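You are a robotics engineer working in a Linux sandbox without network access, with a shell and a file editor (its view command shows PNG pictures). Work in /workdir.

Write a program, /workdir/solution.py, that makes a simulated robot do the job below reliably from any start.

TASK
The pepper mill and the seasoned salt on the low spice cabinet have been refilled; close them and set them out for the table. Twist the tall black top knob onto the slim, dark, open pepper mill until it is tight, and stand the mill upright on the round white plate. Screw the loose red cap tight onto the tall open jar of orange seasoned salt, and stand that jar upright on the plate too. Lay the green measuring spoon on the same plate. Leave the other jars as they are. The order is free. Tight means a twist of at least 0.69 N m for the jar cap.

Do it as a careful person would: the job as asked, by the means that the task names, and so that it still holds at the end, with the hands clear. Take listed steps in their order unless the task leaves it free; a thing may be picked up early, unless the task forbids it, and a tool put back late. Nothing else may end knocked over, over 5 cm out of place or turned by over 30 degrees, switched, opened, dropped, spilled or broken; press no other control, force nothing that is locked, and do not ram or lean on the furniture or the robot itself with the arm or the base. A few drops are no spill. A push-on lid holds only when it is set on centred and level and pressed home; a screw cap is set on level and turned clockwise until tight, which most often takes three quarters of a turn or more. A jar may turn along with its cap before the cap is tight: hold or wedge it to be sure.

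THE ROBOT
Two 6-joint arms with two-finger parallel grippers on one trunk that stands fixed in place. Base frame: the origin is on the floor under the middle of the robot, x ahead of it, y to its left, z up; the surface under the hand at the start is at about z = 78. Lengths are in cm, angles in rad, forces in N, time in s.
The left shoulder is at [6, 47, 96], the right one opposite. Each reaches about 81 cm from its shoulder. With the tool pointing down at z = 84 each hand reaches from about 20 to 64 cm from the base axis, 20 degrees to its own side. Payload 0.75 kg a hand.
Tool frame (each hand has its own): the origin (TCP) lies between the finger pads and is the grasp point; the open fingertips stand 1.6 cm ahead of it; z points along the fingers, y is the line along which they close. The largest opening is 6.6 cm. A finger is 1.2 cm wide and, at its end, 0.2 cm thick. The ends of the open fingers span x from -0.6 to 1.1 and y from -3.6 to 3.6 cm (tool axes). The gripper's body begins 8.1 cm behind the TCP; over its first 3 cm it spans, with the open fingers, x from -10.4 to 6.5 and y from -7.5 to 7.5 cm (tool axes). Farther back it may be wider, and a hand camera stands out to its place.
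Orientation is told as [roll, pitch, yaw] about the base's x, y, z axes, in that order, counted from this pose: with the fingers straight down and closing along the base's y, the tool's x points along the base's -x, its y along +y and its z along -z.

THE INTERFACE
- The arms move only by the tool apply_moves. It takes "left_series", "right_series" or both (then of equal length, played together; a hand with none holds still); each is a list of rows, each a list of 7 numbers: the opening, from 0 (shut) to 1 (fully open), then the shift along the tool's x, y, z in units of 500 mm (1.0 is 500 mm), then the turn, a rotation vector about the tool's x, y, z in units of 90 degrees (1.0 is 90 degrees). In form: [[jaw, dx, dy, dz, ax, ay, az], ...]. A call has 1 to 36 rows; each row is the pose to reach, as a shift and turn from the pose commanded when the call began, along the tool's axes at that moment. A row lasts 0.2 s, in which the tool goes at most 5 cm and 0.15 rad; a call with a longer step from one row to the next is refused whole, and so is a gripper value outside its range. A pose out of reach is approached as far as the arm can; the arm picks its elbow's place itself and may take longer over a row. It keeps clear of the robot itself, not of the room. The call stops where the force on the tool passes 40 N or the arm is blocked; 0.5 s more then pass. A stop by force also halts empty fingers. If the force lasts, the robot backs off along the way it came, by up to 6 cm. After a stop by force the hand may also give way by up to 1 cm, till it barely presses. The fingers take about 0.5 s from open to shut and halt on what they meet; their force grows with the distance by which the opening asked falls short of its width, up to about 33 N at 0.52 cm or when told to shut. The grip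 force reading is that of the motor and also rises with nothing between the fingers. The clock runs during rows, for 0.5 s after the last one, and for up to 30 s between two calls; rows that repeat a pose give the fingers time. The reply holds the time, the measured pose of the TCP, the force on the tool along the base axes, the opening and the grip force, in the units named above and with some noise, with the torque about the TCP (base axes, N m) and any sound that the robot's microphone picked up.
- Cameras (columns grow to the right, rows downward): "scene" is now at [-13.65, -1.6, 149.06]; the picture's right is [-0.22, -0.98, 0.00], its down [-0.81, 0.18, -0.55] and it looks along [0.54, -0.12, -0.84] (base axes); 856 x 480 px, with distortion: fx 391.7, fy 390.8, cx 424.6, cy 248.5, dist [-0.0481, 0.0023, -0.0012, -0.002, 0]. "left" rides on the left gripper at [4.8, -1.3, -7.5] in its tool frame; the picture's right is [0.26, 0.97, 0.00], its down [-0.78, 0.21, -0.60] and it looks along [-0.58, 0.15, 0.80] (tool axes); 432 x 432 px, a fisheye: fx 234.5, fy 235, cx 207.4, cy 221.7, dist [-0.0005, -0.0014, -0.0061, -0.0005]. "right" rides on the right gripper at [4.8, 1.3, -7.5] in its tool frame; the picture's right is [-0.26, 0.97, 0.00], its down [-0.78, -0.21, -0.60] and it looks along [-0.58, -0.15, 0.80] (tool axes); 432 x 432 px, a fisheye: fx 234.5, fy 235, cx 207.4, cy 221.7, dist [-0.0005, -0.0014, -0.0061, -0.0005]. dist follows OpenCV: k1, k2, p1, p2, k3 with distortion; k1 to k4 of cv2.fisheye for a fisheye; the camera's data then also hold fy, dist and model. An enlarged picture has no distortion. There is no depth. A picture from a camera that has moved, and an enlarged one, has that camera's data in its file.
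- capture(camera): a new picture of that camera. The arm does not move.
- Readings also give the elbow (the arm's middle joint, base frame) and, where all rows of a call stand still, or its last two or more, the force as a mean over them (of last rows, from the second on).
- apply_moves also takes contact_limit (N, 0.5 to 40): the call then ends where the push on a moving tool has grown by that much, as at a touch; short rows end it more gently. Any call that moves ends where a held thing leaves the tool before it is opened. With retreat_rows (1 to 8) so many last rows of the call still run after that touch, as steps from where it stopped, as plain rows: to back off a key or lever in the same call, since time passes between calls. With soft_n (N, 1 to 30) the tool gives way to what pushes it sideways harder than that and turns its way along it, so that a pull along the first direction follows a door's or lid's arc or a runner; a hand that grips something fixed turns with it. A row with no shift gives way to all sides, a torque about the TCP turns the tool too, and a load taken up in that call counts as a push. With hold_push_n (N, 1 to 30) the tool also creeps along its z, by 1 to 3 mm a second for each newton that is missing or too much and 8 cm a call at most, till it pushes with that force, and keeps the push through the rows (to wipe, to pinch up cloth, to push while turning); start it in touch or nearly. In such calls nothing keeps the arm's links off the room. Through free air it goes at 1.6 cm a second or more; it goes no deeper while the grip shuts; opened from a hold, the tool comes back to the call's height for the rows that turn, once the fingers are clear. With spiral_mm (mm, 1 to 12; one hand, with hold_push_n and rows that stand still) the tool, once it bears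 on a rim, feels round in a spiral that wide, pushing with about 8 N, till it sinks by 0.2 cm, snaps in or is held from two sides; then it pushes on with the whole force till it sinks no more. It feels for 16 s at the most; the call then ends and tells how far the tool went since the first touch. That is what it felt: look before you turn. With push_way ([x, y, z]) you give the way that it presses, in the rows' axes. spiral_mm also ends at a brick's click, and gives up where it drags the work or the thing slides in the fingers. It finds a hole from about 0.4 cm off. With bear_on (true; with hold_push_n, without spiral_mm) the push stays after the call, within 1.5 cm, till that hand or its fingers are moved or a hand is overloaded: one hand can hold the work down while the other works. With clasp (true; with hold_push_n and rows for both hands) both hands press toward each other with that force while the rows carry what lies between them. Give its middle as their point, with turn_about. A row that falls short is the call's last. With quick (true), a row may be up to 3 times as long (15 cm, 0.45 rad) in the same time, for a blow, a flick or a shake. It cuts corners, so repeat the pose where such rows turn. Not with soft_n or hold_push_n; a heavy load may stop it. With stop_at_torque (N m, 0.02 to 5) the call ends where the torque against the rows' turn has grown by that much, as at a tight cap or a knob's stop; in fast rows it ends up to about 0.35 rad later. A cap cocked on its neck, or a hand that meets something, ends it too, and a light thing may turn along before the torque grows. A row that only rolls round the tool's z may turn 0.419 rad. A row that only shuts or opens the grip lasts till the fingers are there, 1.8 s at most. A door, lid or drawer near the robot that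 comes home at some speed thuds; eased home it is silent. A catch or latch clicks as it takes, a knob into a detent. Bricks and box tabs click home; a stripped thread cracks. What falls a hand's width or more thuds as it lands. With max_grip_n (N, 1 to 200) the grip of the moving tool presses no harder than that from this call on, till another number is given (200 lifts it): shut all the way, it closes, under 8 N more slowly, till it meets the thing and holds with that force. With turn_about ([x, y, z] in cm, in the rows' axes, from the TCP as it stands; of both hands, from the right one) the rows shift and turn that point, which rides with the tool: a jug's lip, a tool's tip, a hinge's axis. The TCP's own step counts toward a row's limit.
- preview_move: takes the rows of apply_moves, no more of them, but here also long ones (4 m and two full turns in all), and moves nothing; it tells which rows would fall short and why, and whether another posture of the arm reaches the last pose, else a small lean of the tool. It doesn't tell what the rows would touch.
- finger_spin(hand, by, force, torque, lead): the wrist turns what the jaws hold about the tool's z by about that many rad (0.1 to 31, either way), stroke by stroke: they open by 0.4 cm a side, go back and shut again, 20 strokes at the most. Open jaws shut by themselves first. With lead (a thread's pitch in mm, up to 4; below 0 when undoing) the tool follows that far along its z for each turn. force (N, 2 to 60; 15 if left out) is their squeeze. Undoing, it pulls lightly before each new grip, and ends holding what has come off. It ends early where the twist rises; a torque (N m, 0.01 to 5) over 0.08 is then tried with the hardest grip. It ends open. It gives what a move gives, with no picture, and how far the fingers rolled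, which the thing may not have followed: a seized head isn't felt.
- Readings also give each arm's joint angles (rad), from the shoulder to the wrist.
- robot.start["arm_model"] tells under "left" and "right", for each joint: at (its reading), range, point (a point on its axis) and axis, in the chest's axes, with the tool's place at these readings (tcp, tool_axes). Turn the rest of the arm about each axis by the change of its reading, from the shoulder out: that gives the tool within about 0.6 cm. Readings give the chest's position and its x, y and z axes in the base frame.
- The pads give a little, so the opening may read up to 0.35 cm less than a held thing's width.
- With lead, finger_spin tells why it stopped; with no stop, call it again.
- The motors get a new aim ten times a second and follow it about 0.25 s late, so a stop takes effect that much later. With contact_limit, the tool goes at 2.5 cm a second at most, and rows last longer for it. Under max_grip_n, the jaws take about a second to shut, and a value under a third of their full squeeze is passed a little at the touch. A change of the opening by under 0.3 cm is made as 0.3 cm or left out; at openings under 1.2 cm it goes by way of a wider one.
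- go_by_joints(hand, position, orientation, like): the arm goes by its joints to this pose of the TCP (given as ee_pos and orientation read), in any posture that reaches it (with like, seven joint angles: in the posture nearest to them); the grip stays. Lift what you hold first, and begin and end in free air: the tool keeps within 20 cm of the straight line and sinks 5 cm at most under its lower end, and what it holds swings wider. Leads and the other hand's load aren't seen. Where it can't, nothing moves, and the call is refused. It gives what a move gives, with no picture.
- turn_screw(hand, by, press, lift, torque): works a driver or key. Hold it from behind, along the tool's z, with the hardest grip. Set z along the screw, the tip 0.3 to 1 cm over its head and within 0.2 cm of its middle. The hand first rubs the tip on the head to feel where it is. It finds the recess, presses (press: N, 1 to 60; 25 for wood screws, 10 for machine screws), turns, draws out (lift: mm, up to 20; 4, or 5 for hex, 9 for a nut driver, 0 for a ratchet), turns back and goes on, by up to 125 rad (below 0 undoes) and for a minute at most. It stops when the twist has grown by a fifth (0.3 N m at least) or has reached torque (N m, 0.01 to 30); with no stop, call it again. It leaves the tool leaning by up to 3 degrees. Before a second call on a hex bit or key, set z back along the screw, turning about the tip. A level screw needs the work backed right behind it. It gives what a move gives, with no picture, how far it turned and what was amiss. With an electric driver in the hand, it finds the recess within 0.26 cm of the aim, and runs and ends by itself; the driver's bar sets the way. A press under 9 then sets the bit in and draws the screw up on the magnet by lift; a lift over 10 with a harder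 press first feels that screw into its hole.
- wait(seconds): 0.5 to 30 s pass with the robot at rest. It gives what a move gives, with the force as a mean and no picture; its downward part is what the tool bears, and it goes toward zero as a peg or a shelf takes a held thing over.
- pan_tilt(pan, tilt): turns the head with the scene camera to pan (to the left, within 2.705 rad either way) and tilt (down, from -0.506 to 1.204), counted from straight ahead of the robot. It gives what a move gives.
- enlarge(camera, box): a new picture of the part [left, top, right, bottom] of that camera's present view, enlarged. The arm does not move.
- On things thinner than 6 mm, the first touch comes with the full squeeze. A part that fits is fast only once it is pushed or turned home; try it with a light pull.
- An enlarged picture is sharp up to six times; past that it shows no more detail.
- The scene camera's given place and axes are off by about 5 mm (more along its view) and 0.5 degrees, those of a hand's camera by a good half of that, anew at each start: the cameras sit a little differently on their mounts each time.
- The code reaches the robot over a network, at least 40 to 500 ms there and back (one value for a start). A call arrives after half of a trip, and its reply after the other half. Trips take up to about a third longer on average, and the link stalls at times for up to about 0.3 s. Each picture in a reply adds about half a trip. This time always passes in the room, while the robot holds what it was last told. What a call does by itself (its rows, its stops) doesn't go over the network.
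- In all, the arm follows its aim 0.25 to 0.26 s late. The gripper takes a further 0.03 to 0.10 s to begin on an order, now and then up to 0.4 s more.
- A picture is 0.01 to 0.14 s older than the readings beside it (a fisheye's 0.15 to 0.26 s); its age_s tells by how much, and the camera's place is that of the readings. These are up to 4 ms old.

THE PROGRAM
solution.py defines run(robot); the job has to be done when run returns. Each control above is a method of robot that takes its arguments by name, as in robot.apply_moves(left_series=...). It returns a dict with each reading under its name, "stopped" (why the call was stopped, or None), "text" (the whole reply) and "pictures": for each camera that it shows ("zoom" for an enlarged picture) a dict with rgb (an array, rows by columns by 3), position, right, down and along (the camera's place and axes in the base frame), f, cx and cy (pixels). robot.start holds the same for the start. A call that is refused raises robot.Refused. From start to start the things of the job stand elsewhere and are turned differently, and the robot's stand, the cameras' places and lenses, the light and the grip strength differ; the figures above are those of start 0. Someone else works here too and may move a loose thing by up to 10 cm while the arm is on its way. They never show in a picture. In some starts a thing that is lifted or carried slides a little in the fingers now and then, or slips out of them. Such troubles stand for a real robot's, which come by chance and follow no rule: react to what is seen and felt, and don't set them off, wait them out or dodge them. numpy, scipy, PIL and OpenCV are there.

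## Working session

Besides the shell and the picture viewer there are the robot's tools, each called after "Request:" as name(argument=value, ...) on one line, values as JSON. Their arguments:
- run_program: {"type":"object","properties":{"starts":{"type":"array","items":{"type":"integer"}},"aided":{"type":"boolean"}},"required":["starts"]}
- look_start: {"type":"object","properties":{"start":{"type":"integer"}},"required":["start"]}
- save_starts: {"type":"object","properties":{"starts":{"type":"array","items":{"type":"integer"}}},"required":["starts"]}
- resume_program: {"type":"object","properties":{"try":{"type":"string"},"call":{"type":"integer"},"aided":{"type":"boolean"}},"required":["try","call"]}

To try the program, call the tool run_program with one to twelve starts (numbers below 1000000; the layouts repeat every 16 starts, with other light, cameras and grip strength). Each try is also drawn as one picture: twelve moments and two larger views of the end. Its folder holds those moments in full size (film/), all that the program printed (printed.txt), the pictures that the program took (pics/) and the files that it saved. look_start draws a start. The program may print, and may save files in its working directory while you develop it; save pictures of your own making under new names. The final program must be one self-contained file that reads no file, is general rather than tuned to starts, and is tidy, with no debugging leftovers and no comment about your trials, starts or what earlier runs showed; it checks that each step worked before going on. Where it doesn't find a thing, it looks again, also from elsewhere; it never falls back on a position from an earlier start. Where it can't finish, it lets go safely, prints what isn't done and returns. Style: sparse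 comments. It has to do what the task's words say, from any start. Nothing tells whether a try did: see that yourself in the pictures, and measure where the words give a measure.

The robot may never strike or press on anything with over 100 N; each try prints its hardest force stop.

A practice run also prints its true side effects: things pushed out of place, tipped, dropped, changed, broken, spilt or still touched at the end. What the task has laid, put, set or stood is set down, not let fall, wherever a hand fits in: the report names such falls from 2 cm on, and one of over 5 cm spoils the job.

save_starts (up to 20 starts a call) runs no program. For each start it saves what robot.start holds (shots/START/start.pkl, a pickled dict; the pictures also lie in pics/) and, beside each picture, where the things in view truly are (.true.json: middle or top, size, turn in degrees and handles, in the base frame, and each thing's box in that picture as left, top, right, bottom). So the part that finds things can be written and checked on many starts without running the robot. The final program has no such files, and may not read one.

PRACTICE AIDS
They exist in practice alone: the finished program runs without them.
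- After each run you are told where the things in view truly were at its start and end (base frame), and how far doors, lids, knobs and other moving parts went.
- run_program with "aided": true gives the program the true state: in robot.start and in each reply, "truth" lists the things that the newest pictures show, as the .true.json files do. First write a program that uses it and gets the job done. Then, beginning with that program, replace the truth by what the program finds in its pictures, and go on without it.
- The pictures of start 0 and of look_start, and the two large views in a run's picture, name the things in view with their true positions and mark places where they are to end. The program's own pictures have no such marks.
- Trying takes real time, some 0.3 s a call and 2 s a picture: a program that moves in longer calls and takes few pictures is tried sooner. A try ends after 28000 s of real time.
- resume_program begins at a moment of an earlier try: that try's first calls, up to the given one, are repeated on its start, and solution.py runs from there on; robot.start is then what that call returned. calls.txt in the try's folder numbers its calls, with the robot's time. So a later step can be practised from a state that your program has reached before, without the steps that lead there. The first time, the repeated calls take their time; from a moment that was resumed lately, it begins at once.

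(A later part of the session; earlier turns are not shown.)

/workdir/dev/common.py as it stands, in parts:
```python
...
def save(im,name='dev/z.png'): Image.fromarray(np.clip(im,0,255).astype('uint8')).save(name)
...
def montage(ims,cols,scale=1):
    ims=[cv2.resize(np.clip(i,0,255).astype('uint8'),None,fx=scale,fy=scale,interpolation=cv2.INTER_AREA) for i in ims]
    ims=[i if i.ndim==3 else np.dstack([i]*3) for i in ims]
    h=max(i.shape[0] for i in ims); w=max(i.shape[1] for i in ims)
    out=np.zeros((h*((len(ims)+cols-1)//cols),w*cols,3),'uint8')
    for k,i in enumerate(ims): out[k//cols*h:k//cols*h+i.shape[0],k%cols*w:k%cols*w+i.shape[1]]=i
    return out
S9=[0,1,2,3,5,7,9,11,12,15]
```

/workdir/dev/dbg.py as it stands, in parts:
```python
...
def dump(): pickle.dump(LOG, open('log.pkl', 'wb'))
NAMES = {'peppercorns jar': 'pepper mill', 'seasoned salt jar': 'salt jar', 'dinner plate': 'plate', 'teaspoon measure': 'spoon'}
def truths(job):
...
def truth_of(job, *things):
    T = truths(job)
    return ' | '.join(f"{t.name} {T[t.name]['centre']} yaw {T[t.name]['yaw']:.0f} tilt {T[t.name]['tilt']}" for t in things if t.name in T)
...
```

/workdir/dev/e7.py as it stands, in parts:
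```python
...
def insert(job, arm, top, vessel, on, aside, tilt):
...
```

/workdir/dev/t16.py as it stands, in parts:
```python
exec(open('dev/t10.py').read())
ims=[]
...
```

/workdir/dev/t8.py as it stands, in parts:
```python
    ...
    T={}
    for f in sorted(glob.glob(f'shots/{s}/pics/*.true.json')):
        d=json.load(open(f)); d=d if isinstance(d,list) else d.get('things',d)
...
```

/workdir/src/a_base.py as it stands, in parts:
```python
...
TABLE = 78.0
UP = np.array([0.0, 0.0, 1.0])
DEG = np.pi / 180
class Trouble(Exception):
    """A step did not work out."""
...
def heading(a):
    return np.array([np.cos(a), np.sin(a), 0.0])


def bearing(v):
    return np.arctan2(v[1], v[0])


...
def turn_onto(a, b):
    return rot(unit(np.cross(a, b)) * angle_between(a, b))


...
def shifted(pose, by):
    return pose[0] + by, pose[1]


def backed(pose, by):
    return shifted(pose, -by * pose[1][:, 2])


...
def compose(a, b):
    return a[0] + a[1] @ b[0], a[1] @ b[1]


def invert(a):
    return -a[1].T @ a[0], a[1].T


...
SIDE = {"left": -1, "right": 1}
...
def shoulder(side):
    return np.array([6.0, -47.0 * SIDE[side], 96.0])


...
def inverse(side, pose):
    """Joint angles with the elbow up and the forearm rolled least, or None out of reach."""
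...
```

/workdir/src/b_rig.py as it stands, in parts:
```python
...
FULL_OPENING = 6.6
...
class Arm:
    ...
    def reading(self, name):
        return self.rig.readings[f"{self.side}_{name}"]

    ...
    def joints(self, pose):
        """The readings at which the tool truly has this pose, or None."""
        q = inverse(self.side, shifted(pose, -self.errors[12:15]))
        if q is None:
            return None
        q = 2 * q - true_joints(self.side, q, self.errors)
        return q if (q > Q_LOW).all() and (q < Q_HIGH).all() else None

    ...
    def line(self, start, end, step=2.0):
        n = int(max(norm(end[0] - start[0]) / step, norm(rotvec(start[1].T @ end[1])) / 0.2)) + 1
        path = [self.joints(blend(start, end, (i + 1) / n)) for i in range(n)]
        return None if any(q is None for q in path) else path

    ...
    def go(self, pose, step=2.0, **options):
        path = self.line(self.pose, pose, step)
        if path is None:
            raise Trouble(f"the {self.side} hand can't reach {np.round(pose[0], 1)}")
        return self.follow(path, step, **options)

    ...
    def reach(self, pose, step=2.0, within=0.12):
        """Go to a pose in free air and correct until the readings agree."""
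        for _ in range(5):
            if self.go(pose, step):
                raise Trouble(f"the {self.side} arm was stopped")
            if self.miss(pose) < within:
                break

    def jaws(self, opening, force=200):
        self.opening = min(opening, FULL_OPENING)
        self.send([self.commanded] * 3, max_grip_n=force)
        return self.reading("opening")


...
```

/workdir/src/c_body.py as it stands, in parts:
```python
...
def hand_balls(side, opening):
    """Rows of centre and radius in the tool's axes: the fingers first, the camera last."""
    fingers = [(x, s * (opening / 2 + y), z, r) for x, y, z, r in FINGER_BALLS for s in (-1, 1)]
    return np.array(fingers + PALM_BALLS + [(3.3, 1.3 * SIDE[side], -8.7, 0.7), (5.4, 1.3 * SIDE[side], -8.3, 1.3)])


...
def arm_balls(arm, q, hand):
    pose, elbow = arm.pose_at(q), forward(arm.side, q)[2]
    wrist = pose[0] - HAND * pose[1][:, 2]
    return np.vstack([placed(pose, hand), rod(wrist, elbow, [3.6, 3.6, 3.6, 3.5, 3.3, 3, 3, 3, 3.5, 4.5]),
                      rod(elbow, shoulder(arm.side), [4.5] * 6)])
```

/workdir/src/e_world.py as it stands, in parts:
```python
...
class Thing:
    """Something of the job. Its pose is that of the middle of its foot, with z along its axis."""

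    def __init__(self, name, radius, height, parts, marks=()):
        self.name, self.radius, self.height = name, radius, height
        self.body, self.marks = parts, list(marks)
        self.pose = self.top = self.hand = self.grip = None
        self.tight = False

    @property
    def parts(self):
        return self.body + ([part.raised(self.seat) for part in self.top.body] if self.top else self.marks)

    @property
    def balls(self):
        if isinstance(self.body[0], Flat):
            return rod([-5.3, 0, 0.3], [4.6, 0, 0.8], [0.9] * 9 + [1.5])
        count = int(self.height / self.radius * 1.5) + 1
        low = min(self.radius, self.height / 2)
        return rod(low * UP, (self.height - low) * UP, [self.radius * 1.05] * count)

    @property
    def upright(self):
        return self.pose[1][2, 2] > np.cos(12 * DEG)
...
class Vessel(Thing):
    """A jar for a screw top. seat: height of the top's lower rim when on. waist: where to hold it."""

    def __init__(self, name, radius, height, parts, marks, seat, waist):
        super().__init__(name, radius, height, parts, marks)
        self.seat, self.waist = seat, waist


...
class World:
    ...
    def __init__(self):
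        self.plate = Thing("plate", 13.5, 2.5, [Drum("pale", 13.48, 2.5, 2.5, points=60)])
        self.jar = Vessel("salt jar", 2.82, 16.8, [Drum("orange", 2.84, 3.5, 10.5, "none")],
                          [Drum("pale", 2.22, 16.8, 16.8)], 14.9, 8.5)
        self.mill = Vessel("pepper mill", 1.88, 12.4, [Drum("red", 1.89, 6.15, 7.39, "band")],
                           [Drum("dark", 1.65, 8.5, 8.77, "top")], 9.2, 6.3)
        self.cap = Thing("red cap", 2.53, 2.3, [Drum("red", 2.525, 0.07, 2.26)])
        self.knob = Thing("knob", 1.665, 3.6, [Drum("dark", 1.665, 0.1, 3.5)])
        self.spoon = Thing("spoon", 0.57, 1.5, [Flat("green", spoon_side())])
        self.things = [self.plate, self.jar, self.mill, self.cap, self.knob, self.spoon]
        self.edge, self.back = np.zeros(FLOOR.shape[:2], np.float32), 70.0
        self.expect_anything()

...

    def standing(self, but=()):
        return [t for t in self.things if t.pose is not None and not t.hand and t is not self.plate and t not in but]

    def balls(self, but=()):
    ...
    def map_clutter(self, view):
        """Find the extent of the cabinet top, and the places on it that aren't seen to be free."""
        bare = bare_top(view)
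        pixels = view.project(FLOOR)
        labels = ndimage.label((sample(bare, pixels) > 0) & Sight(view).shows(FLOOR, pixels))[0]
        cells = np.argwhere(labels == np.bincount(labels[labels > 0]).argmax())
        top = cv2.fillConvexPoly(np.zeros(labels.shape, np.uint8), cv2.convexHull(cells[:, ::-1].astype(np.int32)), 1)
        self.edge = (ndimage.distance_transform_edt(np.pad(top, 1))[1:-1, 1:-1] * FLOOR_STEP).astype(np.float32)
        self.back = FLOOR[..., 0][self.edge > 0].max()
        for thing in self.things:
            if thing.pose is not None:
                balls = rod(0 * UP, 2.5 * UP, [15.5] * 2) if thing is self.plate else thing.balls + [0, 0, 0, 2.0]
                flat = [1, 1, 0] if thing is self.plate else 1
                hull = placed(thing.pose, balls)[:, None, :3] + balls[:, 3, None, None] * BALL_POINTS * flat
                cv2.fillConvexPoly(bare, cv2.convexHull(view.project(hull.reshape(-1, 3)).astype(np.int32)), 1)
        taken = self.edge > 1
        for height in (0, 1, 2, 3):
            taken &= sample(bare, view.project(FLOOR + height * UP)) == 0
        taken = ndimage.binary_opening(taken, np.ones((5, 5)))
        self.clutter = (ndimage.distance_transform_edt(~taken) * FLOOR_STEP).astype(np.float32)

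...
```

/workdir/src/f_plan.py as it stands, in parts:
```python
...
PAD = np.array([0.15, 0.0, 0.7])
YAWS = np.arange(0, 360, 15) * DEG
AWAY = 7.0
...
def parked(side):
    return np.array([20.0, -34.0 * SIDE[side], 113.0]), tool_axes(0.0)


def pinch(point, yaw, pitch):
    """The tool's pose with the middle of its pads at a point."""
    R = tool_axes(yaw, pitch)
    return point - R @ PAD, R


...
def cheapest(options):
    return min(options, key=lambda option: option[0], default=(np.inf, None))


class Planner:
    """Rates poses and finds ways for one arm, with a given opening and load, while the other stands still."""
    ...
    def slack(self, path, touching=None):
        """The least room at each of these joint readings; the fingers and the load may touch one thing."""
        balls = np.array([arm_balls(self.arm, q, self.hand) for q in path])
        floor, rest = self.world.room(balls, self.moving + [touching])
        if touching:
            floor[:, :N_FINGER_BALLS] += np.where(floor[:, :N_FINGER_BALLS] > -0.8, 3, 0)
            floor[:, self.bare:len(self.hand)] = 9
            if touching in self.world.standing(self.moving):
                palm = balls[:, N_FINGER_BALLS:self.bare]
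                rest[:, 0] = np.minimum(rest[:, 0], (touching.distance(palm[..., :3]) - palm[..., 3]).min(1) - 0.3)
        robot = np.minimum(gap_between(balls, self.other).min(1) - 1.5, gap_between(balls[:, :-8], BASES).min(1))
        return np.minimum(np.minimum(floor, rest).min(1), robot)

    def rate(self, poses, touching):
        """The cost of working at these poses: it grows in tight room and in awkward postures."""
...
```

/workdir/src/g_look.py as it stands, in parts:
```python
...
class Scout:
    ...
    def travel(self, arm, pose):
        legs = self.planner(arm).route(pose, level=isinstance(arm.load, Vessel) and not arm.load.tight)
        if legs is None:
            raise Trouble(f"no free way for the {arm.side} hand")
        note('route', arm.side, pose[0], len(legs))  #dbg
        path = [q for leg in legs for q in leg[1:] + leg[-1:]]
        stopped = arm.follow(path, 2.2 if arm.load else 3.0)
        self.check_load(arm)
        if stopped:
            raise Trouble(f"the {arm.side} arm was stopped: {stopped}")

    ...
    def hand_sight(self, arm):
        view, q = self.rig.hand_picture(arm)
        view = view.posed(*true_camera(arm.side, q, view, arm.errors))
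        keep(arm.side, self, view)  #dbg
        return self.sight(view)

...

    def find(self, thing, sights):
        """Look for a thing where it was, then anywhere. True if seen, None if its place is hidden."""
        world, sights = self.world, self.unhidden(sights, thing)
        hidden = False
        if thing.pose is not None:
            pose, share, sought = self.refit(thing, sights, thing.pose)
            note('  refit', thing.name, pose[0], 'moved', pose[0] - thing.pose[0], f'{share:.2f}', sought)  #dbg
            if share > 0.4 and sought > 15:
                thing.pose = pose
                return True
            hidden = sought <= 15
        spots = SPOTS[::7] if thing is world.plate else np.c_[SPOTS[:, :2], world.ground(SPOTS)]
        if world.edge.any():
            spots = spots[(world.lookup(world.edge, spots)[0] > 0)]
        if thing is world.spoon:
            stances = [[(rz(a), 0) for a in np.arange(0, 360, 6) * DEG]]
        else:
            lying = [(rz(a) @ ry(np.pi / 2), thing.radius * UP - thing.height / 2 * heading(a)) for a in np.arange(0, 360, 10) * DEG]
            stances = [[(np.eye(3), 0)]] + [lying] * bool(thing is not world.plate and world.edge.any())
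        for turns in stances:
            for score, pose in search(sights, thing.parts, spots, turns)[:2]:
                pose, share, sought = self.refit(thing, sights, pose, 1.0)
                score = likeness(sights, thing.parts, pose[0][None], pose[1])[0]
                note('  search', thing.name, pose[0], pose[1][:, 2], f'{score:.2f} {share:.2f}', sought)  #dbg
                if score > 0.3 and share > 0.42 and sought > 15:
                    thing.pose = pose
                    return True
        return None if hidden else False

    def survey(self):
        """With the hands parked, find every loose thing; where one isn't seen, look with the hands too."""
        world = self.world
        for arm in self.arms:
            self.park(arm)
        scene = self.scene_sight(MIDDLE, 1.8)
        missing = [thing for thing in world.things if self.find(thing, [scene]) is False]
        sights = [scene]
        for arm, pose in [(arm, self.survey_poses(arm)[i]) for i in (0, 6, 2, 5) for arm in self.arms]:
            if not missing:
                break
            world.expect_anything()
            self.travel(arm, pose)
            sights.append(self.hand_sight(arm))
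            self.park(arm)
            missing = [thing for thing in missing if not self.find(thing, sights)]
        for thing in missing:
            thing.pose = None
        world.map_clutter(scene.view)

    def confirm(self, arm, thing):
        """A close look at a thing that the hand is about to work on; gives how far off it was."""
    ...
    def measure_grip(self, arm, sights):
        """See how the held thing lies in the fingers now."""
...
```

```bash
cd /workdir && head -c 5500 runs/011_start13/printed.txt; echo; echo ======; head -c 4500 runs/011_start4/printed.txt
```

```text
route left [ 20.  34. 113.] 1
route right [ 20. -34. 113.] 1
route left [ 28.  12. 105.] 1
route left [ 28.  10. 105.] 1
route left [ 32.   4. 106.] 1
route left [ 42.  -8. 109.] 2
route left [ 32.  10. 110.] 2
route left [ 33.  14. 106.] 2
route left [ 45.  20. 106.] 1
route left [ 20.  34. 113.] 1
route right [ 28. -12. 105.] 1
route right [ 28. -10. 105.] 1
route right [ 32.  -4. 106.] 1
route right [ 42.   8. 109.] 1
route right [ 32. -10. 110.] 2
route right [ 33. -14. 106.] 2
route right [ 45. -20. 106.] 1
route right [ 20. -34. 113.] 1
calibration [4.11 3.16 4.16 3.45 3.72 3.65 3.53 2.77 2.56 2.62 3.19 2.44 3.05 2.7 ]
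  search plate [50.51  0.88 78.  ] [ 0. -0.  1.] 0.78 0.87 56
  search salt jar [37.13 20.75 78.  ] [ 0. -0.  1.] 0.70 0.79 52
  search pepper mill [33.68 -0.58 78.  ] [0. 0. 1.] 0.53 0.78 36
  search red cap [27.3  17.48 78.  ] [-0.  0.  1.] 0.75 0.86 30
  search knob [26.55  2.49 78.  ] [ 0. -0.  1.] 0.74 0.85 36
  search spoon [ 34.65 -21.25  78.  ] [-0.  0.  1.] 0.66 0.83 48
capping left 0.2 pitch 90.0 [ 0.69  0.21  1.66  0.07  1.22 -0.06]
route left [27.19 17.38 87.  ] 2
  refit red cap [27.43 17.33 78.  ] moved [ 0.14 -0.15 -0.  ] 0.86 30
grasp red cap miss [-0.01 -0.06 -0.02]
  width 4.88 red cap [27.9, 17.1, 79.2] yaw -89 tilt 0
route left [40.07 17.82 99.8 ] 3
  grip red cap [0.13 0.   2.07] change [ 0.05 -0.01  0.14] turn [ 0.   -2.42 -0.  ] 0.85 28
  refit salt jar [37.23 20.79 78.  ] moved [ 0.1   0.03 -0.  ] 0.76 24
   over [ 0.   -0.07  0.36] red cap [37.9, 20.1, 96.4] yaw 1 tilt 2 | salt jar [37.9, 20.1, 86.4] yaw 167 tilt 0
    [-0.03 -0.02 -0.78]
RESULT red cap tilt 0 ok [ 0.02 -0.06 -1.76] left p [37.39 20.59 95.11] yaw -45 F [4.8, -3.1, 13.3] Tz -0.03 o 4.88 red cap [37.9, 20.0, 94.3] yaw 1 tilt 1 | salt jar [37.9, 20.2, 86.4] yaw 167 tilt 1
   lifted red cap [37.8, 20.1, 97.3] yaw 15 tilt 2 | salt jar [37.6, 20.3, 89.4] yaw -178 tilt 2
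  grip red cap [ 0.24 -0.09  1.89] change [ 0.11 -0.09 -0.18] turn [0.11 1.55 0.  ] 0.83 31
  refit salt jar [36.89 21.25 78.  ] moved [-0.34  0.46 -0.  ] 0.17 24
  search salt jar [39.12 13.65 78.  ] [-0. -0.  1.] 0.07 0.14 24
  search salt jar [41.12  9.59 80.66] [-0.07  1.    0.02] 0.41 0.45 39
   over [0.45 0.22 0.09] red cap [42.4, 9.1, 98.6] yaw 1 tilt 11 | salt jar [41.3, 8.0, 90.8] yaw 167 tilt 11
    [-0.12 -0.17 -0.48]
    [ 0.05 -0.1  -0.85]
RESULT red cap tilt 12 ok [-0.03  0.03 -1.66] left p [41.33  9.5  97.7 ] yaw -45 F [20.2, -20.4, 5.0] Tz -0.07 o 4.88 red cap [41.7, 8.8, 96.8] yaw 1 tilt 1 | salt jar [41.8, 8.8, 88.9] yaw 168 tilt 1
   lifted red cap [41.6, 8.9, 100.5] yaw 16 tilt 2 | salt jar [41.8, 8.9, 92.6] yaw -178 tilt 2
  grip red cap [ 0.26 -0.06  1.93] change [0.02 0.03 0.04] turn [0.04 0.59 0.  ] 0.83 30
  refit salt jar [41.15  9.64 80.64] moved [ 0.03  0.05 -0.03] 0.47 40
   over [0.06 0.04 0.17] red cap [41.8, 8.9, 98.7] yaw 1 tilt 1 | salt jar [41.9, 8.8, 90.8] yaw 168 tilt 1
    [-0.01 -0.1  -0.96]
RESULT red cap tilt 0 ok [-0.06 -0.04 -1.66] left p [41.33  9.46 97.71] yaw -45 F [19.5, -19.4, 6.7] Tz -0.12 o 4.88 red cap [41.7, 8.8, 96.8] yaw 2 tilt 1 | salt jar [41.8, 8.8, 88.9] yaw 168 tilt 1
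   lifted red cap [41.7, 8.9, 101.1] yaw 16 tilt 2 | salt jar [41.9, 8.8, 93.2] yaw -178 tilt 2
  grip red cap [ 0.25 -0.08  1.93] change [-0.01 -0.02 -0.  ] turn [ 0.02 -0.6  -0.  ] 0.80 30
  refit salt jar [40.99  9.63 80.55] moved [-0.16 -0.01 -0.09] 0.40 40
  search salt jar [40.1  17.47 78.  ] [-0.  0.  1.] 0.26 0.50 9
  search salt jar [41.    9.65 80.72] [-0.06  1.    0.01] 0.40 0.39 39
  search salt jar [37.03 22.9  80.86] [ 0.51 -0.86 -0.  ] 0.35 0.30 22
   over [0.38 0.4  0.13] red cap [42.3, 9.4, 98.6] yaw 1 tilt 11 | salt jar [41.2, 8.3, 90.8] yaw 167 tilt 11
    [-0.11 -0.13  0.23]
    [-0.12 -0.09 -0.84]
RESULT red cap tilt 12 ok [-0.07 -0.06 -1.66] left p [41.34  9.45 97.7 ] yaw -45 F [10.2, -8.3, -1.8] Tz -0.04 o 4.87 red cap [41.7, 8.8, 96.8] yaw 2 tilt 0 | salt jar [41.8, 8.8, 88.9] yaw 168 tilt 0
   lifted red cap [41.7, 8.8, 101.0] yaw 16 tilt 1 | salt jar [41.8, 8.7, 93.1] yaw -178 tilt 1
  grip red cap [ 0.24 -0.08  1.97] change [-0.01  0.    0.04] turn [-0.01 -0.15 -0.  ] 0.82 28
  refit salt jar [41.15  9.67 80.49] moved [-0.01  0.03 -0.15] 0.40 40
  search salt jar [40.22 17.51 78.  ] [0. 0. 1.] 0.20 0.31 8
  search salt jar [37.23 23.   80.86] [ 0.49 -0.87 -0.  ] 0.38 0.26 22
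  search salt jar [37.97 22.95 80.85] [ 0.4  -0.91 -0.  ] 0.34 0.44 20
   over [0.07 0.02 0.3 ] red cap [38.8, 22.2, 99.1] yaw 2 tilt 1 | salt jar [38.9, 22.2, 91.2] yaw 168 tilt 0
    [-0.06  0.1  -0.9 ]
RESULT red cap tilt 0 ok [ 0.07  0.1  -1.83] left p [38.28 22.92 97.79] yaw -45 F [1.9, -2.0, 5.0] Tz -0.03 o 4.86 red cap [38.8, 22.3, 97.0] yaw 2 tilt 1 | salt jar [38.9, 22.4, 89.1] yaw 168 tilt 1
   lifted red cap [38.7, 22.3, 100.3] yaw 16 tilt 1 | salt jar [38.8, 22.3, 92.3] yaw -178 tilt 1
  grip red cap [ 0.27 -0.    1.99] change [0.03 0.07 0.03] turn [-0.04  0.39 -0.  ] 0.82 28
  refit salt jar [37.17 22.56 80.85] moved [-0.79 -0.39 -0.  ] 0.30 22
  search salt jar [39.17 13.62 78.  ] [-0. -0.  1.] 0.07 0.14 24
  search salt jar [37.64 22.61 80.79] [ 0.46 -0.89  0.  ] 0.35 0.35 21
  search salt jar [40.55  9.57 80.73] [0.02 1.   0.01] 0.38 0.52 39
   over [0.33 0.39 0.  ] red cap [41.7, 9.3, 98.6] yaw 2 tilt 12 | salt jar [40.5, 8.1, 90.8] yaw 168 tilt 12
    [-0.21 -0.11 -0.04]
    [-0.01  0.08 -0.78]
RESULT red cap tilt 12 ok [-0.12  0.05 -1.85] left p [40.65  9.44 97.68] yaw -45 F [19.1, -19.5,
======
route left [ 20.  34. 113.] 1
route right [ 20. -34. 113.] 1
route left [ 28.  12. 105.] 1
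route left [ 28.  10. 105.] 1
route left [ 32.   4. 106.] 1
route left [ 42.  -8. 109.] 1
route left [ 32.  10. 110.] 2
route left [ 33.  14. 106.] 2
route left [ 45.  20. 106.] 1
route left [ 20.  34. 113.] 1
route right [ 28. -12. 105.] 1
route right [ 28. -10. 105.] 1
route right [ 32.  -4. 106.] 1
route right [ 42.   8. 109.] 2
route right [ 32. -10. 110.] 2
route right [ 33. -14. 106.] 2
route right [ 45. -20. 106.] 1
route right [ 20. -34. 113.] 1
calibration [4.07 2.97 3.64 5.16 6.64 4.02 4.02 3.25 2.97 2.71 5.16 5.03 1.73 2.94]
  search plate [51.11 -5.78 78.  ] [-0. -0.  1.] 0.81 0.92 55
  search salt jar [40.68 13.32 78.  ] [ 0. -0.  1.] 0.75 0.81 52
  search pepper mill [ 25.96 -10.4   78.  ] [0. 0. 1.] 0.61 0.73 36
  search red cap [28.51 11.67 78.  ] [0. 0. 1.] 0.74 0.83 30
  search knob [27.21 -3.26 78.  ] [-0.  0.  1.] 0.65 0.78 36
  search spoon [ 24.44 -25.18  78.  ] [-0.  0.  1.] 0.58 0.72 48
capping left 0.5 pitch 90.0 [ 0.73  0.45  1.29  0.07  1.47 -1.45]
route left [28.62 11.57 87.  ] 1
  refit red cap [28.51 11.46 78.  ] moved [-0.   -0.21 -0.  ] 0.86 30
grasp red cap miss [-0.19 -0.07 -0.07]
  width 4.87 red cap [27.9, 11.8, 79.2] yaw -90 tilt 0
route left [37.74 10.38 99.8 ] 3
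  grip red cap [-0.11 -0.03  2.1 ] change [-0.21 -0.03  0.08] turn [-0.01 -6.96  0.  ] 0.75 27
  refit salt jar [40.77 13.22 78.  ] moved [ 0.09 -0.1  -0.  ] 0.52 24
   over [0.03 0.02 0.4 ] red cap [40.1, 13.9, 96.4] yaw 180 tilt 7 | salt jar [40.2, 13.9, 86.4] yaw 32 tilt 0
    [-0.03  0.07 -0.65]
RESULT red cap tilt 0 ok [ 0.14 -0.06 -1.55] left p [40.81 13.03 95.35] yaw -135 F [12.2, -11.3, 18.5] Tz -0.01 o 4.87 red cap [40.2, 13.8, 94.4] yaw 179 tilt 4 | salt jar [40.2, 13.9, 86.4] yaw 32 tilt 1
   lifted red cap [40.1, 13.8, 97.4] yaw -167 tilt 4 | salt jar [40.2, 14.0, 86.4] yaw 32 tilt 0
  grip red cap [-0.19 -0.08  2.14] change [-0.08 -0.06  0.04] turn [-0.03 -1.48  0.  ] 0.75 27
  refit salt jar [40.74 13.36 78.  ] moved [-0.02  0.14 -0.  ] 0.52 24
   over [ 0.4  -0.38  0.07] red cap [40.7, 13.4, 96.1] yaw 179 tilt 14 | salt jar [40.2, 14.0, 86.4] yaw 32 tilt 0
    [-0.07  0.12 -0.1 ]
    [ 0.01  0.22 -1.22]
RESULT red cap tilt 12 ok [-0.01  0.14 -1.72] left p [40.69 13.34 95.22] yaw -135 F [16.6, -15.7, 5.4] Tz 0.02 o 4.87 red cap [40.1, 14.1, 94.4] yaw 179 tilt 3 | salt jar [40.2, 14.2, 86.4] yaw 32 tilt 0
   lifted red cap [40.0, 14.0, 97.4] yaw -167 tilt 4 | salt jar [40.2, 14.3, 86.4] yaw 32 tilt 0
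  grip red cap [-0.17 -0.07  2.13] change [ 0.02  0.02 -0.01] turn [-0.07  0.57 -0.  ] 0.81 27
  refit salt jar [40.76 13.61 78.  ] moved [ 0.02  0.25 -0.  ] 0.55 24
   over [0.01 0.01 0.3 ] red cap [40.2, 14.2, 96.4] yaw 179 tilt 3 | salt jar [40.2, 14.3, 86.4] yaw 32 tilt 0
    [ 0.03  0.04 -0.96]
RESULT red cap tilt 0 ok [ 0.11 -0.03 -1.74] left p [40.82 13.44 95.19] yaw -135 F [5.3, -5.4, 14.0] Tz -0.07 o 4.87 red cap [40.2, 14.2, 94.4] yaw 179 tilt 1 | salt jar [40.3, 14.4, 86.4] yaw 32 tilt 1
   lifted red cap [40.2, 14.2, 97.2] yaw -167 tilt 2 | salt jar [40.2, 14.4, 89.3] yaw 46 tilt 1
  grip red cap [-0.16 -0.09  2.09] change [ 0.01 -0.02 -0.03] turn [ 0.    1.22 -0.  ] 0.82 28
  refit salt jar [40.76 13.61 78.  ] moved [0. 0. 0.] 0.00 24
  search salt jar [36.43  9.26 78.  ] [ 0. -0.  1.] 0.42 0.54 23
   over [ 0.25 -0.24 -0.26] red cap [36.4, 9.3, 95.7] yaw 180 tilt 13 | salt jar [35.1, 10.6, 88.0] yaw 32 tilt 13
    [-0.03  0.09 -0.73]
    [-0.04  0.27 -0.87]
RESULT red cap tilt 12 ok [ 0.01  0.09 -1.67] left p [36.44  9.21 95.23] yaw -135 F [16.2, -18.1, 2.7] Tz 0.01 o 4.85 red cap [35.9, 9.9, 94.3] yaw 179 tilt 1 | salt jar [35.9, 9.9, 86.4] yaw 31 tilt 1
   lifted red cap [35.8, 9.8, 98.1] yaw -167 tilt 0 | salt jar [35.8, 9.8, 90.2] yaw 45 tilt 0
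  grip red cap [-0.12 -0.06  2.12] change [0.04 0.03 0.03] turn [-0.01  0.33 -0.  ] 0.85 28
  refit salt jar [36.51  9.25 78.  ] moved [ 0.08 -0.01 -0.  ] 0.56 22
   over [-0.11 -0.06 -0.02] red cap [35.9, 9.7, 96.0] yaw 179 tilt 1 | salt jar [35.7, 9.7, 88.1] yaw 31 tilt 1
    [-0.04  0.06 -0.78]
RESULT red cap tilt 0 ok [ 0.02 -0.04 -1.7 ] left p [36.49  9.07 95.23] yaw -135 F [6.4, -6.9, 13.0] Tz 0.0 o 4.85 red cap [36.0, 9.7, 94.3] yaw 179 tilt 1 | salt jar [35.9, 9.7, 86.4] yaw 31 tilt 1
   lifted red cap [36.0, 9.7, 97.2] yaw -167 tilt 1 | salt jar [36.0, 9.7, 89.3] yaw 46 tilt 1
  grip red cap [-0.2  -0.05  2.18] change [-0.08  0.01  0.05] turn [-0.03 -0.03 
```

```bash
cd /workdir && python3 - <<'E'
import re
s=open('src/g_look.py').read()
s=s.replace("        note('route', arm.side, pose[0], len(legs))  #dbg\n","")
s=s.replace('''    def find(self, thing, sights):
        """Look for a thing where it was, then anywhere. True if seen, None if its place is hidden."""''','''    def find(self, thing, sights, toppled=False):
        """Look for a thing where it was, then anywhere. True if seen, None if its place is hidden."""''')
s=s.replace("[lying] * bool(thing is not world.plate and world.edge.any())","[lying] * (toppled and thing is not world.plate)")
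s=s.replace("missing = [thing for thing in missing if not self.find(thing, sights)]","missing = [thing for thing in missing if not self.find(thing, sights, toppled=True)]")
s=s.replace("missing = [thing for thing in world.things if self.find(thing, [scene]) is False]","missing = [thing for thing in world.loose if self.find(thing, [scene]) is False]")
open('src/g_look.py','w').write(s)
s=open('src/e_world.py').read()
s=s.replace('''    def standing(self, but=()):
        return [t for t in self.things if t.pose is not None and not t.hand and t is not self.plate and t not in but]
''','''    @property
    def loose(self):
        return [t for t in self.things if not t.hand and t not in (self.jar.top, self.mill.top)]

    def standing(self, but=()):
        return [t for t in self.loose if t.pose is not None and t is not self.plate and t not in but]
''')
s=s.replace('''        for thing in self.things:
            if thing.pose is not None:
                balls''','''        for thing in self.loose:
            if thing.pose is not None:
                balls''')
s=s.replace('''    def __init__(self, name, radius, height, parts, marks=()):
        self.name, self.radius, self.height = name, radius, height
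''','''    def __init__(self, name, radius, height, parts, marks=(), waist=None):
        self.name, self.radius, self.height, self.waist = name, radius, height, waist
''')
s=s.replace('''"""Something of the job. Its pose is that of the middle of its foot, with z along its axis."""''','''"""Something of the job. Its pose is that of the middle of its foot, with z along its axis. waist: where to hold it."""''')
s=s.replace('''    """A jar for a screw top. seat: height of the top's lower rim when on. waist: where to hold it."""

    def __init__(self, name, radius, height, parts, marks, seat, waist):
        super().__init__(name, radius, height, parts, marks)
        self.seat, self.waist = seat, waist''','''    """A jar for a screw top. seat: height of the top's lower rim when on."""

    def __init__(self, name, radius, height, parts, marks, waist, seat):
        super().__init__(name, radius, height, parts, marks, waist)
        self.seat = seat''')
s=s.replace("16.8, 16.8)], 14.9, 8.5)","16.8, 16.8)], 8.5, 14.9)").replace('"top")], 9.2, 6.3)','"top")], 6.3, 9.2)')
s=s.replace("0.07, 2.26)])","0.07, 2.26)], waist=1.3)").replace("0.1, 3.5)])","0.1, 3.5)], waist=1.9)")
open('src/e_world.py','w').write(s)
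E
cat > src/h_job.py <<'E'


# ------------------------------------------------------------------ the job

def opening_for(thing):
    return min(2 * thing.radius + 2.0, FULL_OPENING)


def approach(pose):
    return [pose, backed(pose, AWAY / 2), backed(pose, AWAY)]


class Job(Scout):

    def best_pinch(self, arm, thing, point, pitch, frame=(np.zeros(3), np.eye(3)), yaws=YAWS):
        """The cheapest way to have the pads at a point, given in a frame, with a free way there and back."""
        planner = Planner(self.world, arm, opening_for(thing))
        poses = [compose(frame, pinch(point, yaw, pitch)) for yaw in yaws]
        return cheapest((planner.rate(approach(pose), thing) + 30 * pose[1][2, 1] ** 2, pose) for pose in poses)

    def grasp(self, arm, thing, pose):
        arm.jaws(opening_for(thing))
        self.travel(arm, backed(pose, AWAY))
        pose = compose(self.confirm(arm, thing), pose)
        arm.reach(backed(pose, 3), 1.5, 0.2)
        arm.reach(pose, 1.0)
        note('grasp', thing.name, 'miss', arm.pose[0] - pose[0])  #dbg
        width = arm.jaws(0)
        note('  width', width, truth_of(self, thing))  #dbg
        if not -0.6 < width - 2 * thing.radius < 0.4:
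            arm.jaws(opening_for(thing))
            raise Trouble(f"the {thing.name} wasn't caught")
        p, R = compose(invert(arm.pose), thing.pose)
        middle = p + R[:, 2] * ((PAD - p) @ R[:, 2]) * (thing is not self.world.spoon)
        arm.load, thing.hand, thing.grip = thing, arm, (p - [0, middle[1], 0], R)

    def release(self, arm):
        thing = arm.load
        thing.pose = compose(arm.pose, thing.grip)
        arm.load = thing.hand = None
        arm.jaws(opening_for(thing))
        arm.go(backed(arm.pose, AWAY), 1.2)

    # --- setting a top on its vessel

    def plan_capping(self, arm, top, vessel, pitch):
        pick_cost, pick = self.best_pinch(arm, top, top.waist * UP, pitch, top.pose)
        if pick_cost == np.inf:
            return np.inf, None
        grip = compose(invert(pick), top.pose)
        empty, loaded = Planner(self.world, arm, opening_for(top)), Planner(self.world, arm, 2 * top.radius, top, grip)
        options = []
        for yaw in YAWS:
            on = pinch(vessel.pose[0] + (vessel.seat + top.waist) * UP, yaw, pitch)
            over = shifted(on, (vessel.height - vessel.seat + 1) * UP)
            aside = shifted(over, 2 * UP + heading(yaw) * 4.0 * np.sin(pitch) ** 4)
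            cost = empty.rate([on, over, backed(on, AWAY)], vessel)
            if cost < np.inf:
                options.append((cost + loaded.rate([over, aside], vessel), (on, aside)))
        cost, poses = cheapest(options)
        return pick_cost + cost + 3 * np.cos(pitch), (arm, pick, poses)

    def put_on(self, top, vessel):
        cost, plan = cheapest(self.plan_capping(arm, top, vessel, pitch * DEG) for arm in self.arms for pitch in (90, 75, 60, 45))
        if plan is None:
            raise Trouble(f"no hand reaches both the {top.name} and the {vessel.name}")
        arm, pick, (on, aside) = plan
        note('capping', arm.side, f'{cost:.1f}', 'pitch', np.arcsin(-on[1][2, 2]) / DEG, arm.joints(on))  #dbg
        self.grasp(arm, top, pick)
        arm.go(shifted(arm.pose, 3 * UP), 1.2, settle=0)
        self.travel(arm, aside)
        sight = self.hand_sight(arm)
        self.measure_grip(arm, [sight])
        self.find(vessel, [sight])
        R = turn_onto((on[1] @ top.grip[1])[:, 2], UP) @ on[1] @ top.grip[1]
        rim, depth = vessel.pose[0] + vessel.height * UP, vessel.height - vessel.seat

        def tool(rise):
            return compose((rim + rise * UP, R), invert(top.grip))

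        def offset():
            return compose(arm.pose, top.grip)[0] - rim

        arm.reach(tool(1.5), 1.0, 0.1)
        arm.reach(tool(0.3), 0.5, 0.05)
        note('   over', offset(), truth_of(self, top, vessel))  #dbg
        for rise in [-0.8] + list(np.arange(-1.4, -depth, -0.6)) + [-depth - 0.1]:
            arm.go(tool(rise), 0.25)
            note('   ', f'{rise:.1f}', offset(), arm.reading('force'), truth_of(self, top, vessel))  #dbg
            if offset()[2] > rise + 0.5:
                break
        self.release(arm)
        vessel.top = top

    # --- screwing it tight

    def plan_tightening(self, vessel, foot, twister):
        holder, top = twister.partner, vessel.top
        holding = Planner(self.world, holder, opening_for(vessel))
        holds = [pinch(foot + vessel.waist * UP, yaw, pitch * DEG) for pitch in (10, 20) for yaw in YAWS]
        holds = sorted(((holding.rate(approach(hold), vessel), hold) for hold in holds), key=lambda one: one[0])
        point = foot + (vessel.seat + top.waist) * UP
        yaws = bearing(foot - shoulder(twister.side)) + np.arange(150, -151, -15) * DEG
        options = []
        for cost, hold in holds[:4]:
            if cost == np.inf:
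                break
            other = arm_balls(holder, holder.joints(hold), hand_balls(holder.side, 2 * vessel.radius))
            twisting = Planner(self.world, twister, opening_for(top), other=other)
            costs = np.array([twisting.rate(approach(pinch(point, yaw, np.pi / 2)), vessel) for yaw in yaws])
            runs, count = ndimage.label(costs < 6)
            for run in (np.flatnonzero(runs == k + 1) for k in range(count)):
                if len(run) > 4:
                    options.append((cost + costs[run].mean() + 8 / len(run), (twister, hold, yaws[run[0]], yaws[run[-1]])))
        return cheapest(options)
E
cat > dev/t20.py <<'E'
exec(open('dev/common.py').read())
import time
def note(*a): print(*a)
class FakeRobot:
    def __init__(s):
        s.start={}
        for side in SIDE:
            s.start[f'{side}_joint angles']=np.insert(inverse(side,parked(side)),2,0); s.start[f'{side}_opening']=6.6
def offline(s):
    job=Job(FakeRobot()); W=job.world
    W.clutter,W.edge,W.back,poses=pickle.load(open(f'dev/world{s}.pkl','rb'))
    for t,p in zip(W.things,poses if isinstance(poses,list) else [poses[t.name] for t in W.things]): t.pose=p
    return job
if __name__=='__main__' and len(sys.argv)>1:
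  for s in S9:
    job=offline(s); W=job.world; t0=time.time()
    for top,v in ((W.cap,W.jar),(W.knob,W.mill)):
        c,p=cheapest(job.plan_capping(a,top,v,pitch*DEG) for a in job.arms for pitch in (90,75,60,45))
        print(s,top.name,f'{c:.1f}',p and (p[0].side,round(np.arcsin(-p[1][1][2,2])/DEG)),end='; '); v.top=top
    for v in (W.mill,W.jar):
        c,p=cheapest(job.plan_tightening(v,v.pose[0],a) for a in job.arms)
        print(v.name,v.pose[0][:2],f'{c:.1f}',p and (p[0].side,round(np.arcsin(-p[1][1][2,2])/DEG),round((p[2]-p[3])/DEG)),end='; ')
    print(f'{time.time()-t0:.1f}s')
E
python3 -c "
import pickle;d=pickle.load(open('dev/world0.pkl','rb'));print(type(d),[type(x) for x in d], d[3] if not isinstance(d,dict) else d.keys())" | head -c 600; python3 dev/t20.py x
```

```text
<class 'tuple'> [<class 'numpy.ndarray'>, <class 'numpy.ndarray'>, <class 'numpy.float64'>, <class 'list'>] [(array([51.06897426,  0.5089614 , 78.00011038]), array([[ 1.00000000e+00, -1.86104376e-10, -1.06152168e-05],
       [ 1.73649239e-10,  1.00000000e+00, -1.17332959e-06],
       [ 1.06152168e-05,  1.17332958e-06,  1.00000000e+00]])), (array([31.73452098,  9.00627748, 78.00000376]), array([[ 1.00000000e+00, -1.36551508e-10,  4.50006358e-06],
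       [ 1.59203949e-10,  1.00000000e+00, -5.03379726e-06],
       [-4.50006358e-06,  5.03379726e-06,  1.00000000e+00]])), (array([32.36688917,  0.5050 red cap 1.0 ('left', 90); 0 knob 7.3 ('right', 75); pepper mill [32.37  0.51] inf None; salt jar [31.73  9.01] inf None; 0.7s
1 red cap 4.7 ('left', 45); 1 knob inf ('left', 90); pepper mill [32.27 -7.4 ] inf None; salt jar [28.46  4.89] inf None; 0.5s
2 red cap 4.2 ('left', 45); 2 knob inf None; pepper mill [28.7   1.55] inf None; salt jar [29.8  14.64] inf None; 0.5s
3 red cap 0.1 ('left', 90); 3 knob 0.1 ('right', 90); pepper mill [ 30.3  -11.43] 6.0 ('right', 10, 75); salt jar [39.1  16.18] 1.8 ('left', 10, 300); 0.9s
5 red cap 0.3 ('left', 90); 5 knob 1.7 ('right', 75); pepper mill [33.71 -7.54] 5.8 ('right', 10, 90); salt jar [44.02 20.85] inf None; 0.8s
7 red cap 2.2 ('left', 60); 7 knob 3.1 ('right', 90); pepper mill [ 33.06 -11.58] inf None; salt jar [32.36  4.03] inf None; 0.8s
9 red cap 4.5 ('left', 45); 9 knob 3.4 ('right', 90); pepper mill [ 33.51 -11.83] inf None; salt jar [29.05  4.42] inf None; 0.6s
11 red cap 1.0 ('left', 90); 11 knob 6.9 ('left', 90); pepper mill [23.5  -3.82] inf None; salt jar [34.13  9.72] 5.9 ('left', 10, 300); 0.7s
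12 red cap 1.4 ('left', 90); 12 knob 0.4 ('right', 90); pepper mill [ 28.7  -10.34] 7.9 ('right', 10, 75); salt jar [35.77 14.58] 1.8 ('left', 10, 300); 0.9s
15 red cap 2.5 ('left', 90); 15 knob inf None; pepper mill [38.83  8.22] inf None; salt jar [32.02  8.78] 3.8 ('left', 10, 300); 0.6s
```

```bash
cd /workdir && cat > dev/t21.py <<'E'
exec(open('dev/t10.py').read())
ims=[]
for s in range(16):
    T={}
    for f in sorted(glob.glob(f'shots/{s}/pics/*.true.json')):
        for t in json.load(open(f))['things']: T[(t['name'],tuple(np.round(t['centre'][:2])))]=t
    k=4.4; im=np.full((int(62*k),int(88*k),3),255,'uint8')
    def P(x,y): return (int((36-y)*k),int((74-x)*k))
    pl=[t for t in T.values() if t['name']=='dinner plate'][0]; oy=pl['centre'][1]; ox=pl['centre'][0]-51
    cv2.rectangle(im,P(20+ox,24.5+oy),P(70.5+ox,-47+oy),(225,225,225),-1)
    cv2.line(im,P(18.2,36),P(18.2,-52),(0,0,0),1)
    for t in T.values():
        c=t['centre']; n=t['name']
        if c[2]>99.5 or (n in('jar cap','spray cap') and c[2]>81): continue
        col={'dinner plate':(180,180,255),'peppercorns jar':(60,40,20),'seasoned salt jar':(255,140,0),'teaspoon measure':(0,170,0)}.get(n,(130,130,130))
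        if n=='jar cap': col=(230,0,0) if t['size'][0]>4 else (0,0,0)
        if n=='teaspoon measure':
            d=heading(t['yaw']*DEG)*6; cv2.line(im,P(c[0]-d[0],c[1]-d[1]),P(c[0]+d[0],c[1]+d[1]),col,3); cv2.circle(im,P(c[0]+d[0]*.77,c[1]+d[1]*.77),6,col,-1)
        else: cv2.circle(im,P(*c[:2]),int(t['size'][0]/2*k),col,-1 if col!=(0,0,0) else 2)
    cv2.putText(im,str(s),(3,18),0,0.6,(0,0,0),2); ims.append(im)
save(montage(ims,4))
E
python3 dev/t21.py
```

```text
(no output)
```

View /workdir/dev/z.png

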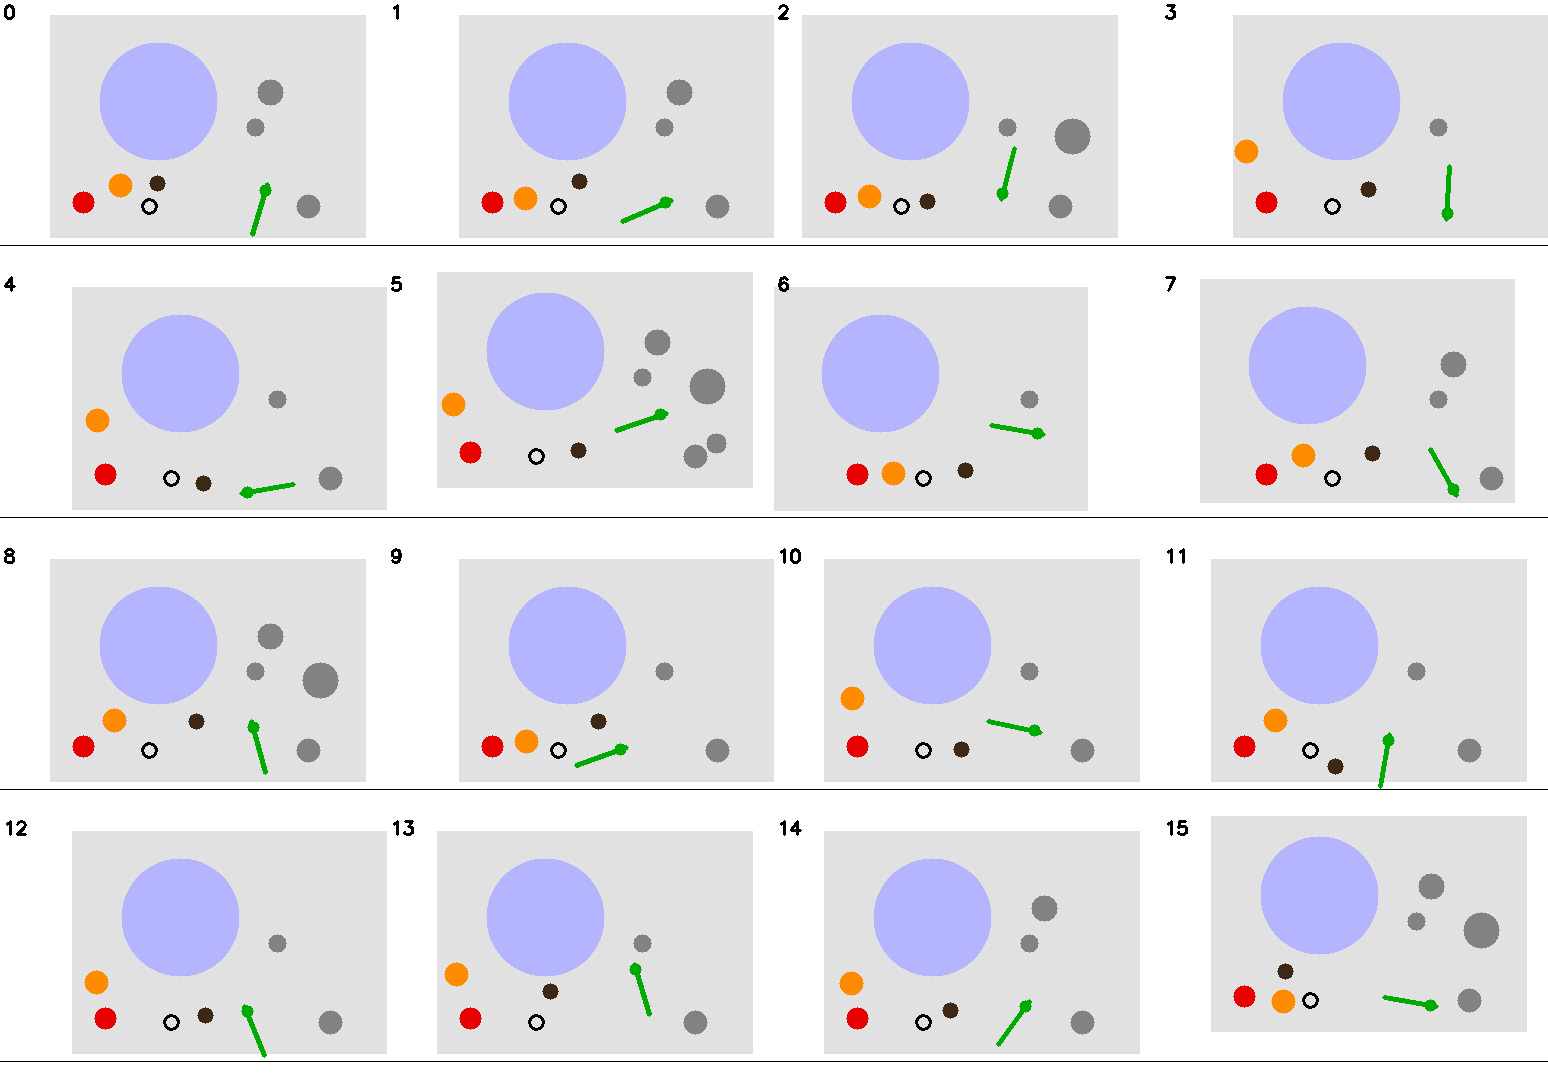

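```bash
cd /workdir && cat > dev/t22.py <<'E'
exec(open('dev/t20.py').read().split("if __name__")[0])
job=offline(int(sys.argv[1])); W=job.world
W.jar.top=W.cap; W.mill.top=W.knob; W.spoon.pose=None
print('plate',W.plate.pose[0])
for v,o in ((W.mill,W.jar),(W.jar,W.mill)):
    o.pose=None
    for a in job.arms:
        print(v.name,'twister',a.side); print('   ',' '.join(f'{y:8d}' for y in range(20,-25,-4)))
        for x in (40,36,32,28,24):
            row=[]
            for y in range(20,-25,-4):
                v.pose=(np.array([x,y,TABLE]),np.eye(3))
                c,p=job.plan_tightening(v,v.pose[0],a)
                row.append(f'{c:4.1f}/{round((p[2]-p[3])/DEG):3d}' if p else '       -')
            print(x,' ',' '.join(row))
E
python3 dev/t22.py 0
```

```text
plate [51.07  0.51 78.  ]
pepper mill twister left
          20       16       12        8        4        0       -4       -8      -12      -16      -20      -24
40    6.4/105  5.8/105        -        -        -        -        -        -        -        -        -        -
36    5.9/105        -        -        -        -        -        -        -        -        -        -        -
32    6.0/ 90  6.0/ 75        -        -  6.1/ 75  8.6/ 75        -        -        -        -        -        -
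28    6.7/ 60  6.7/ 60        -  7.0/ 60        -        -        -        -        -        -        -        -
24          -        -        -        -        -        -        -        -        -        -        -        -
pepper mill twister right
          20       16       12        8        4        0       -4       -8      -12      -16      -20      -24
40          -        -        -        -        -        -        -        -        -        -        -        -
36          -        -        -        -        -        -        -        -        -        -        -        -
32          -        -        -        -        -        -        -        -        -  6.0/ 75  6.6/ 60        -
28          -        -        -        -        -        -        -        -        -  6.7/ 60        -        -
24          -        -        -        -        -  7.6/ 60        -        -        -        -        -        -
salt jar twister left
          20       16       12        8        4        0       -4       -8      -12      -16      -20      -24
40    2.0/300  1.3/300  1.8/300  3.8/300        -        -        -        -        -        -        -        -
36    1.4/300  1.4/300  1.4/300  2.1/300  4.4/300        -        -        -        -        -        -        -
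32    1.5/300  1.4/300  1.4/300  1.4/300  2.7/300        -        -        -        -        -        -        -
28    1.6/300  1.6/300  1.6/300  1.6/300  1.9/300  4.3/300        -        -        -        -        -        -
24    2.8/300  2.7/300  2.7/300  2.8/300  3.7/300        -        -        -        -        -        -        -
salt jar twister right
          20       16       12        8        4        0       -4       -8      -12      -16      -20      -24
40          -        -        -        -        -        -        -  3.8/300  1.8/300  2.0/ 75  5.6/ 60        -
36          -        -        -        -        -        -  4.4/300  2.1/300  1.4/300  1.4/300  1.5/300        -
32          -        -        -        -        -        -  2.7/300  1.4/300  1.4/300  1.4/300  1.5/300  3.4/270
28          -        -        -        -        -  4.3/300  1.9/300  1.6/300  1.6/300  1.6/300  1.6/300  2.5/ 90
24          -        -        -        -        -  4.3/300  2.8/300  2.8/300  2.7/300  2.7/300  2.8/300  4.2/105
```

```bash
cd /workdir && sed -i 's/0.1, 3.5)\], waist=1.9)/0.1, 3.5)], waist=2.3)/' src/e_world.py && sed -i 's/gap_between(balls, self.other).min(1) - 1.5/gap_between(balls, self.other).min(1) - 1.0/' src/f_plan.py && sed -i 's/ndimage.label(costs < 6)/ndimage.label(costs < costs.min() + 3)/' src/h_job.py && python3 dev/t22.py 0 | head -16
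```

```text
plate [51.07  0.51 78.  ]
pepper mill twister left
          20       16       12        8        4        0       -4       -8      -12      -16      -20      -24
40    4.3/300  3.7/300        -        -        -        -        -        -        -        -        -        -
36    3.8/300        -        -        -        -        -        -        -        -        -        -        -
32    3.9/300  3.9/300        -        -  4.1/300  6.7/300        -        -        -        -        -        -
28    4.4/300  4.3/300        -  4.4/300  5.4/300        -        -        -        -        -        -        -
24    6.3/300  5.6/300  5.6/300  5.6/300  6.3/300        -        -        -        -        -        -        -
pepper mill twister right
          20       16       12        8        4        0       -4       -8      -12      -16      -20      -24
40          -        -        -        -        -        -        -        -        -        -        -        -
36          -        -        -        -        -        -        -        -        -        -  5.0/ 75        -
32          -        -        -        -        -        -        -        -        -  3.9/300  4.1/270        -
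28          -        -        -        -        -        -        -        -        -  4.3/300  4.6/255        -
24          -        -        -        -        -  5.4/300  5.7/300  5.6/300  5.6/300  5.6/300  6.6/255        -
salt jar twister left
```

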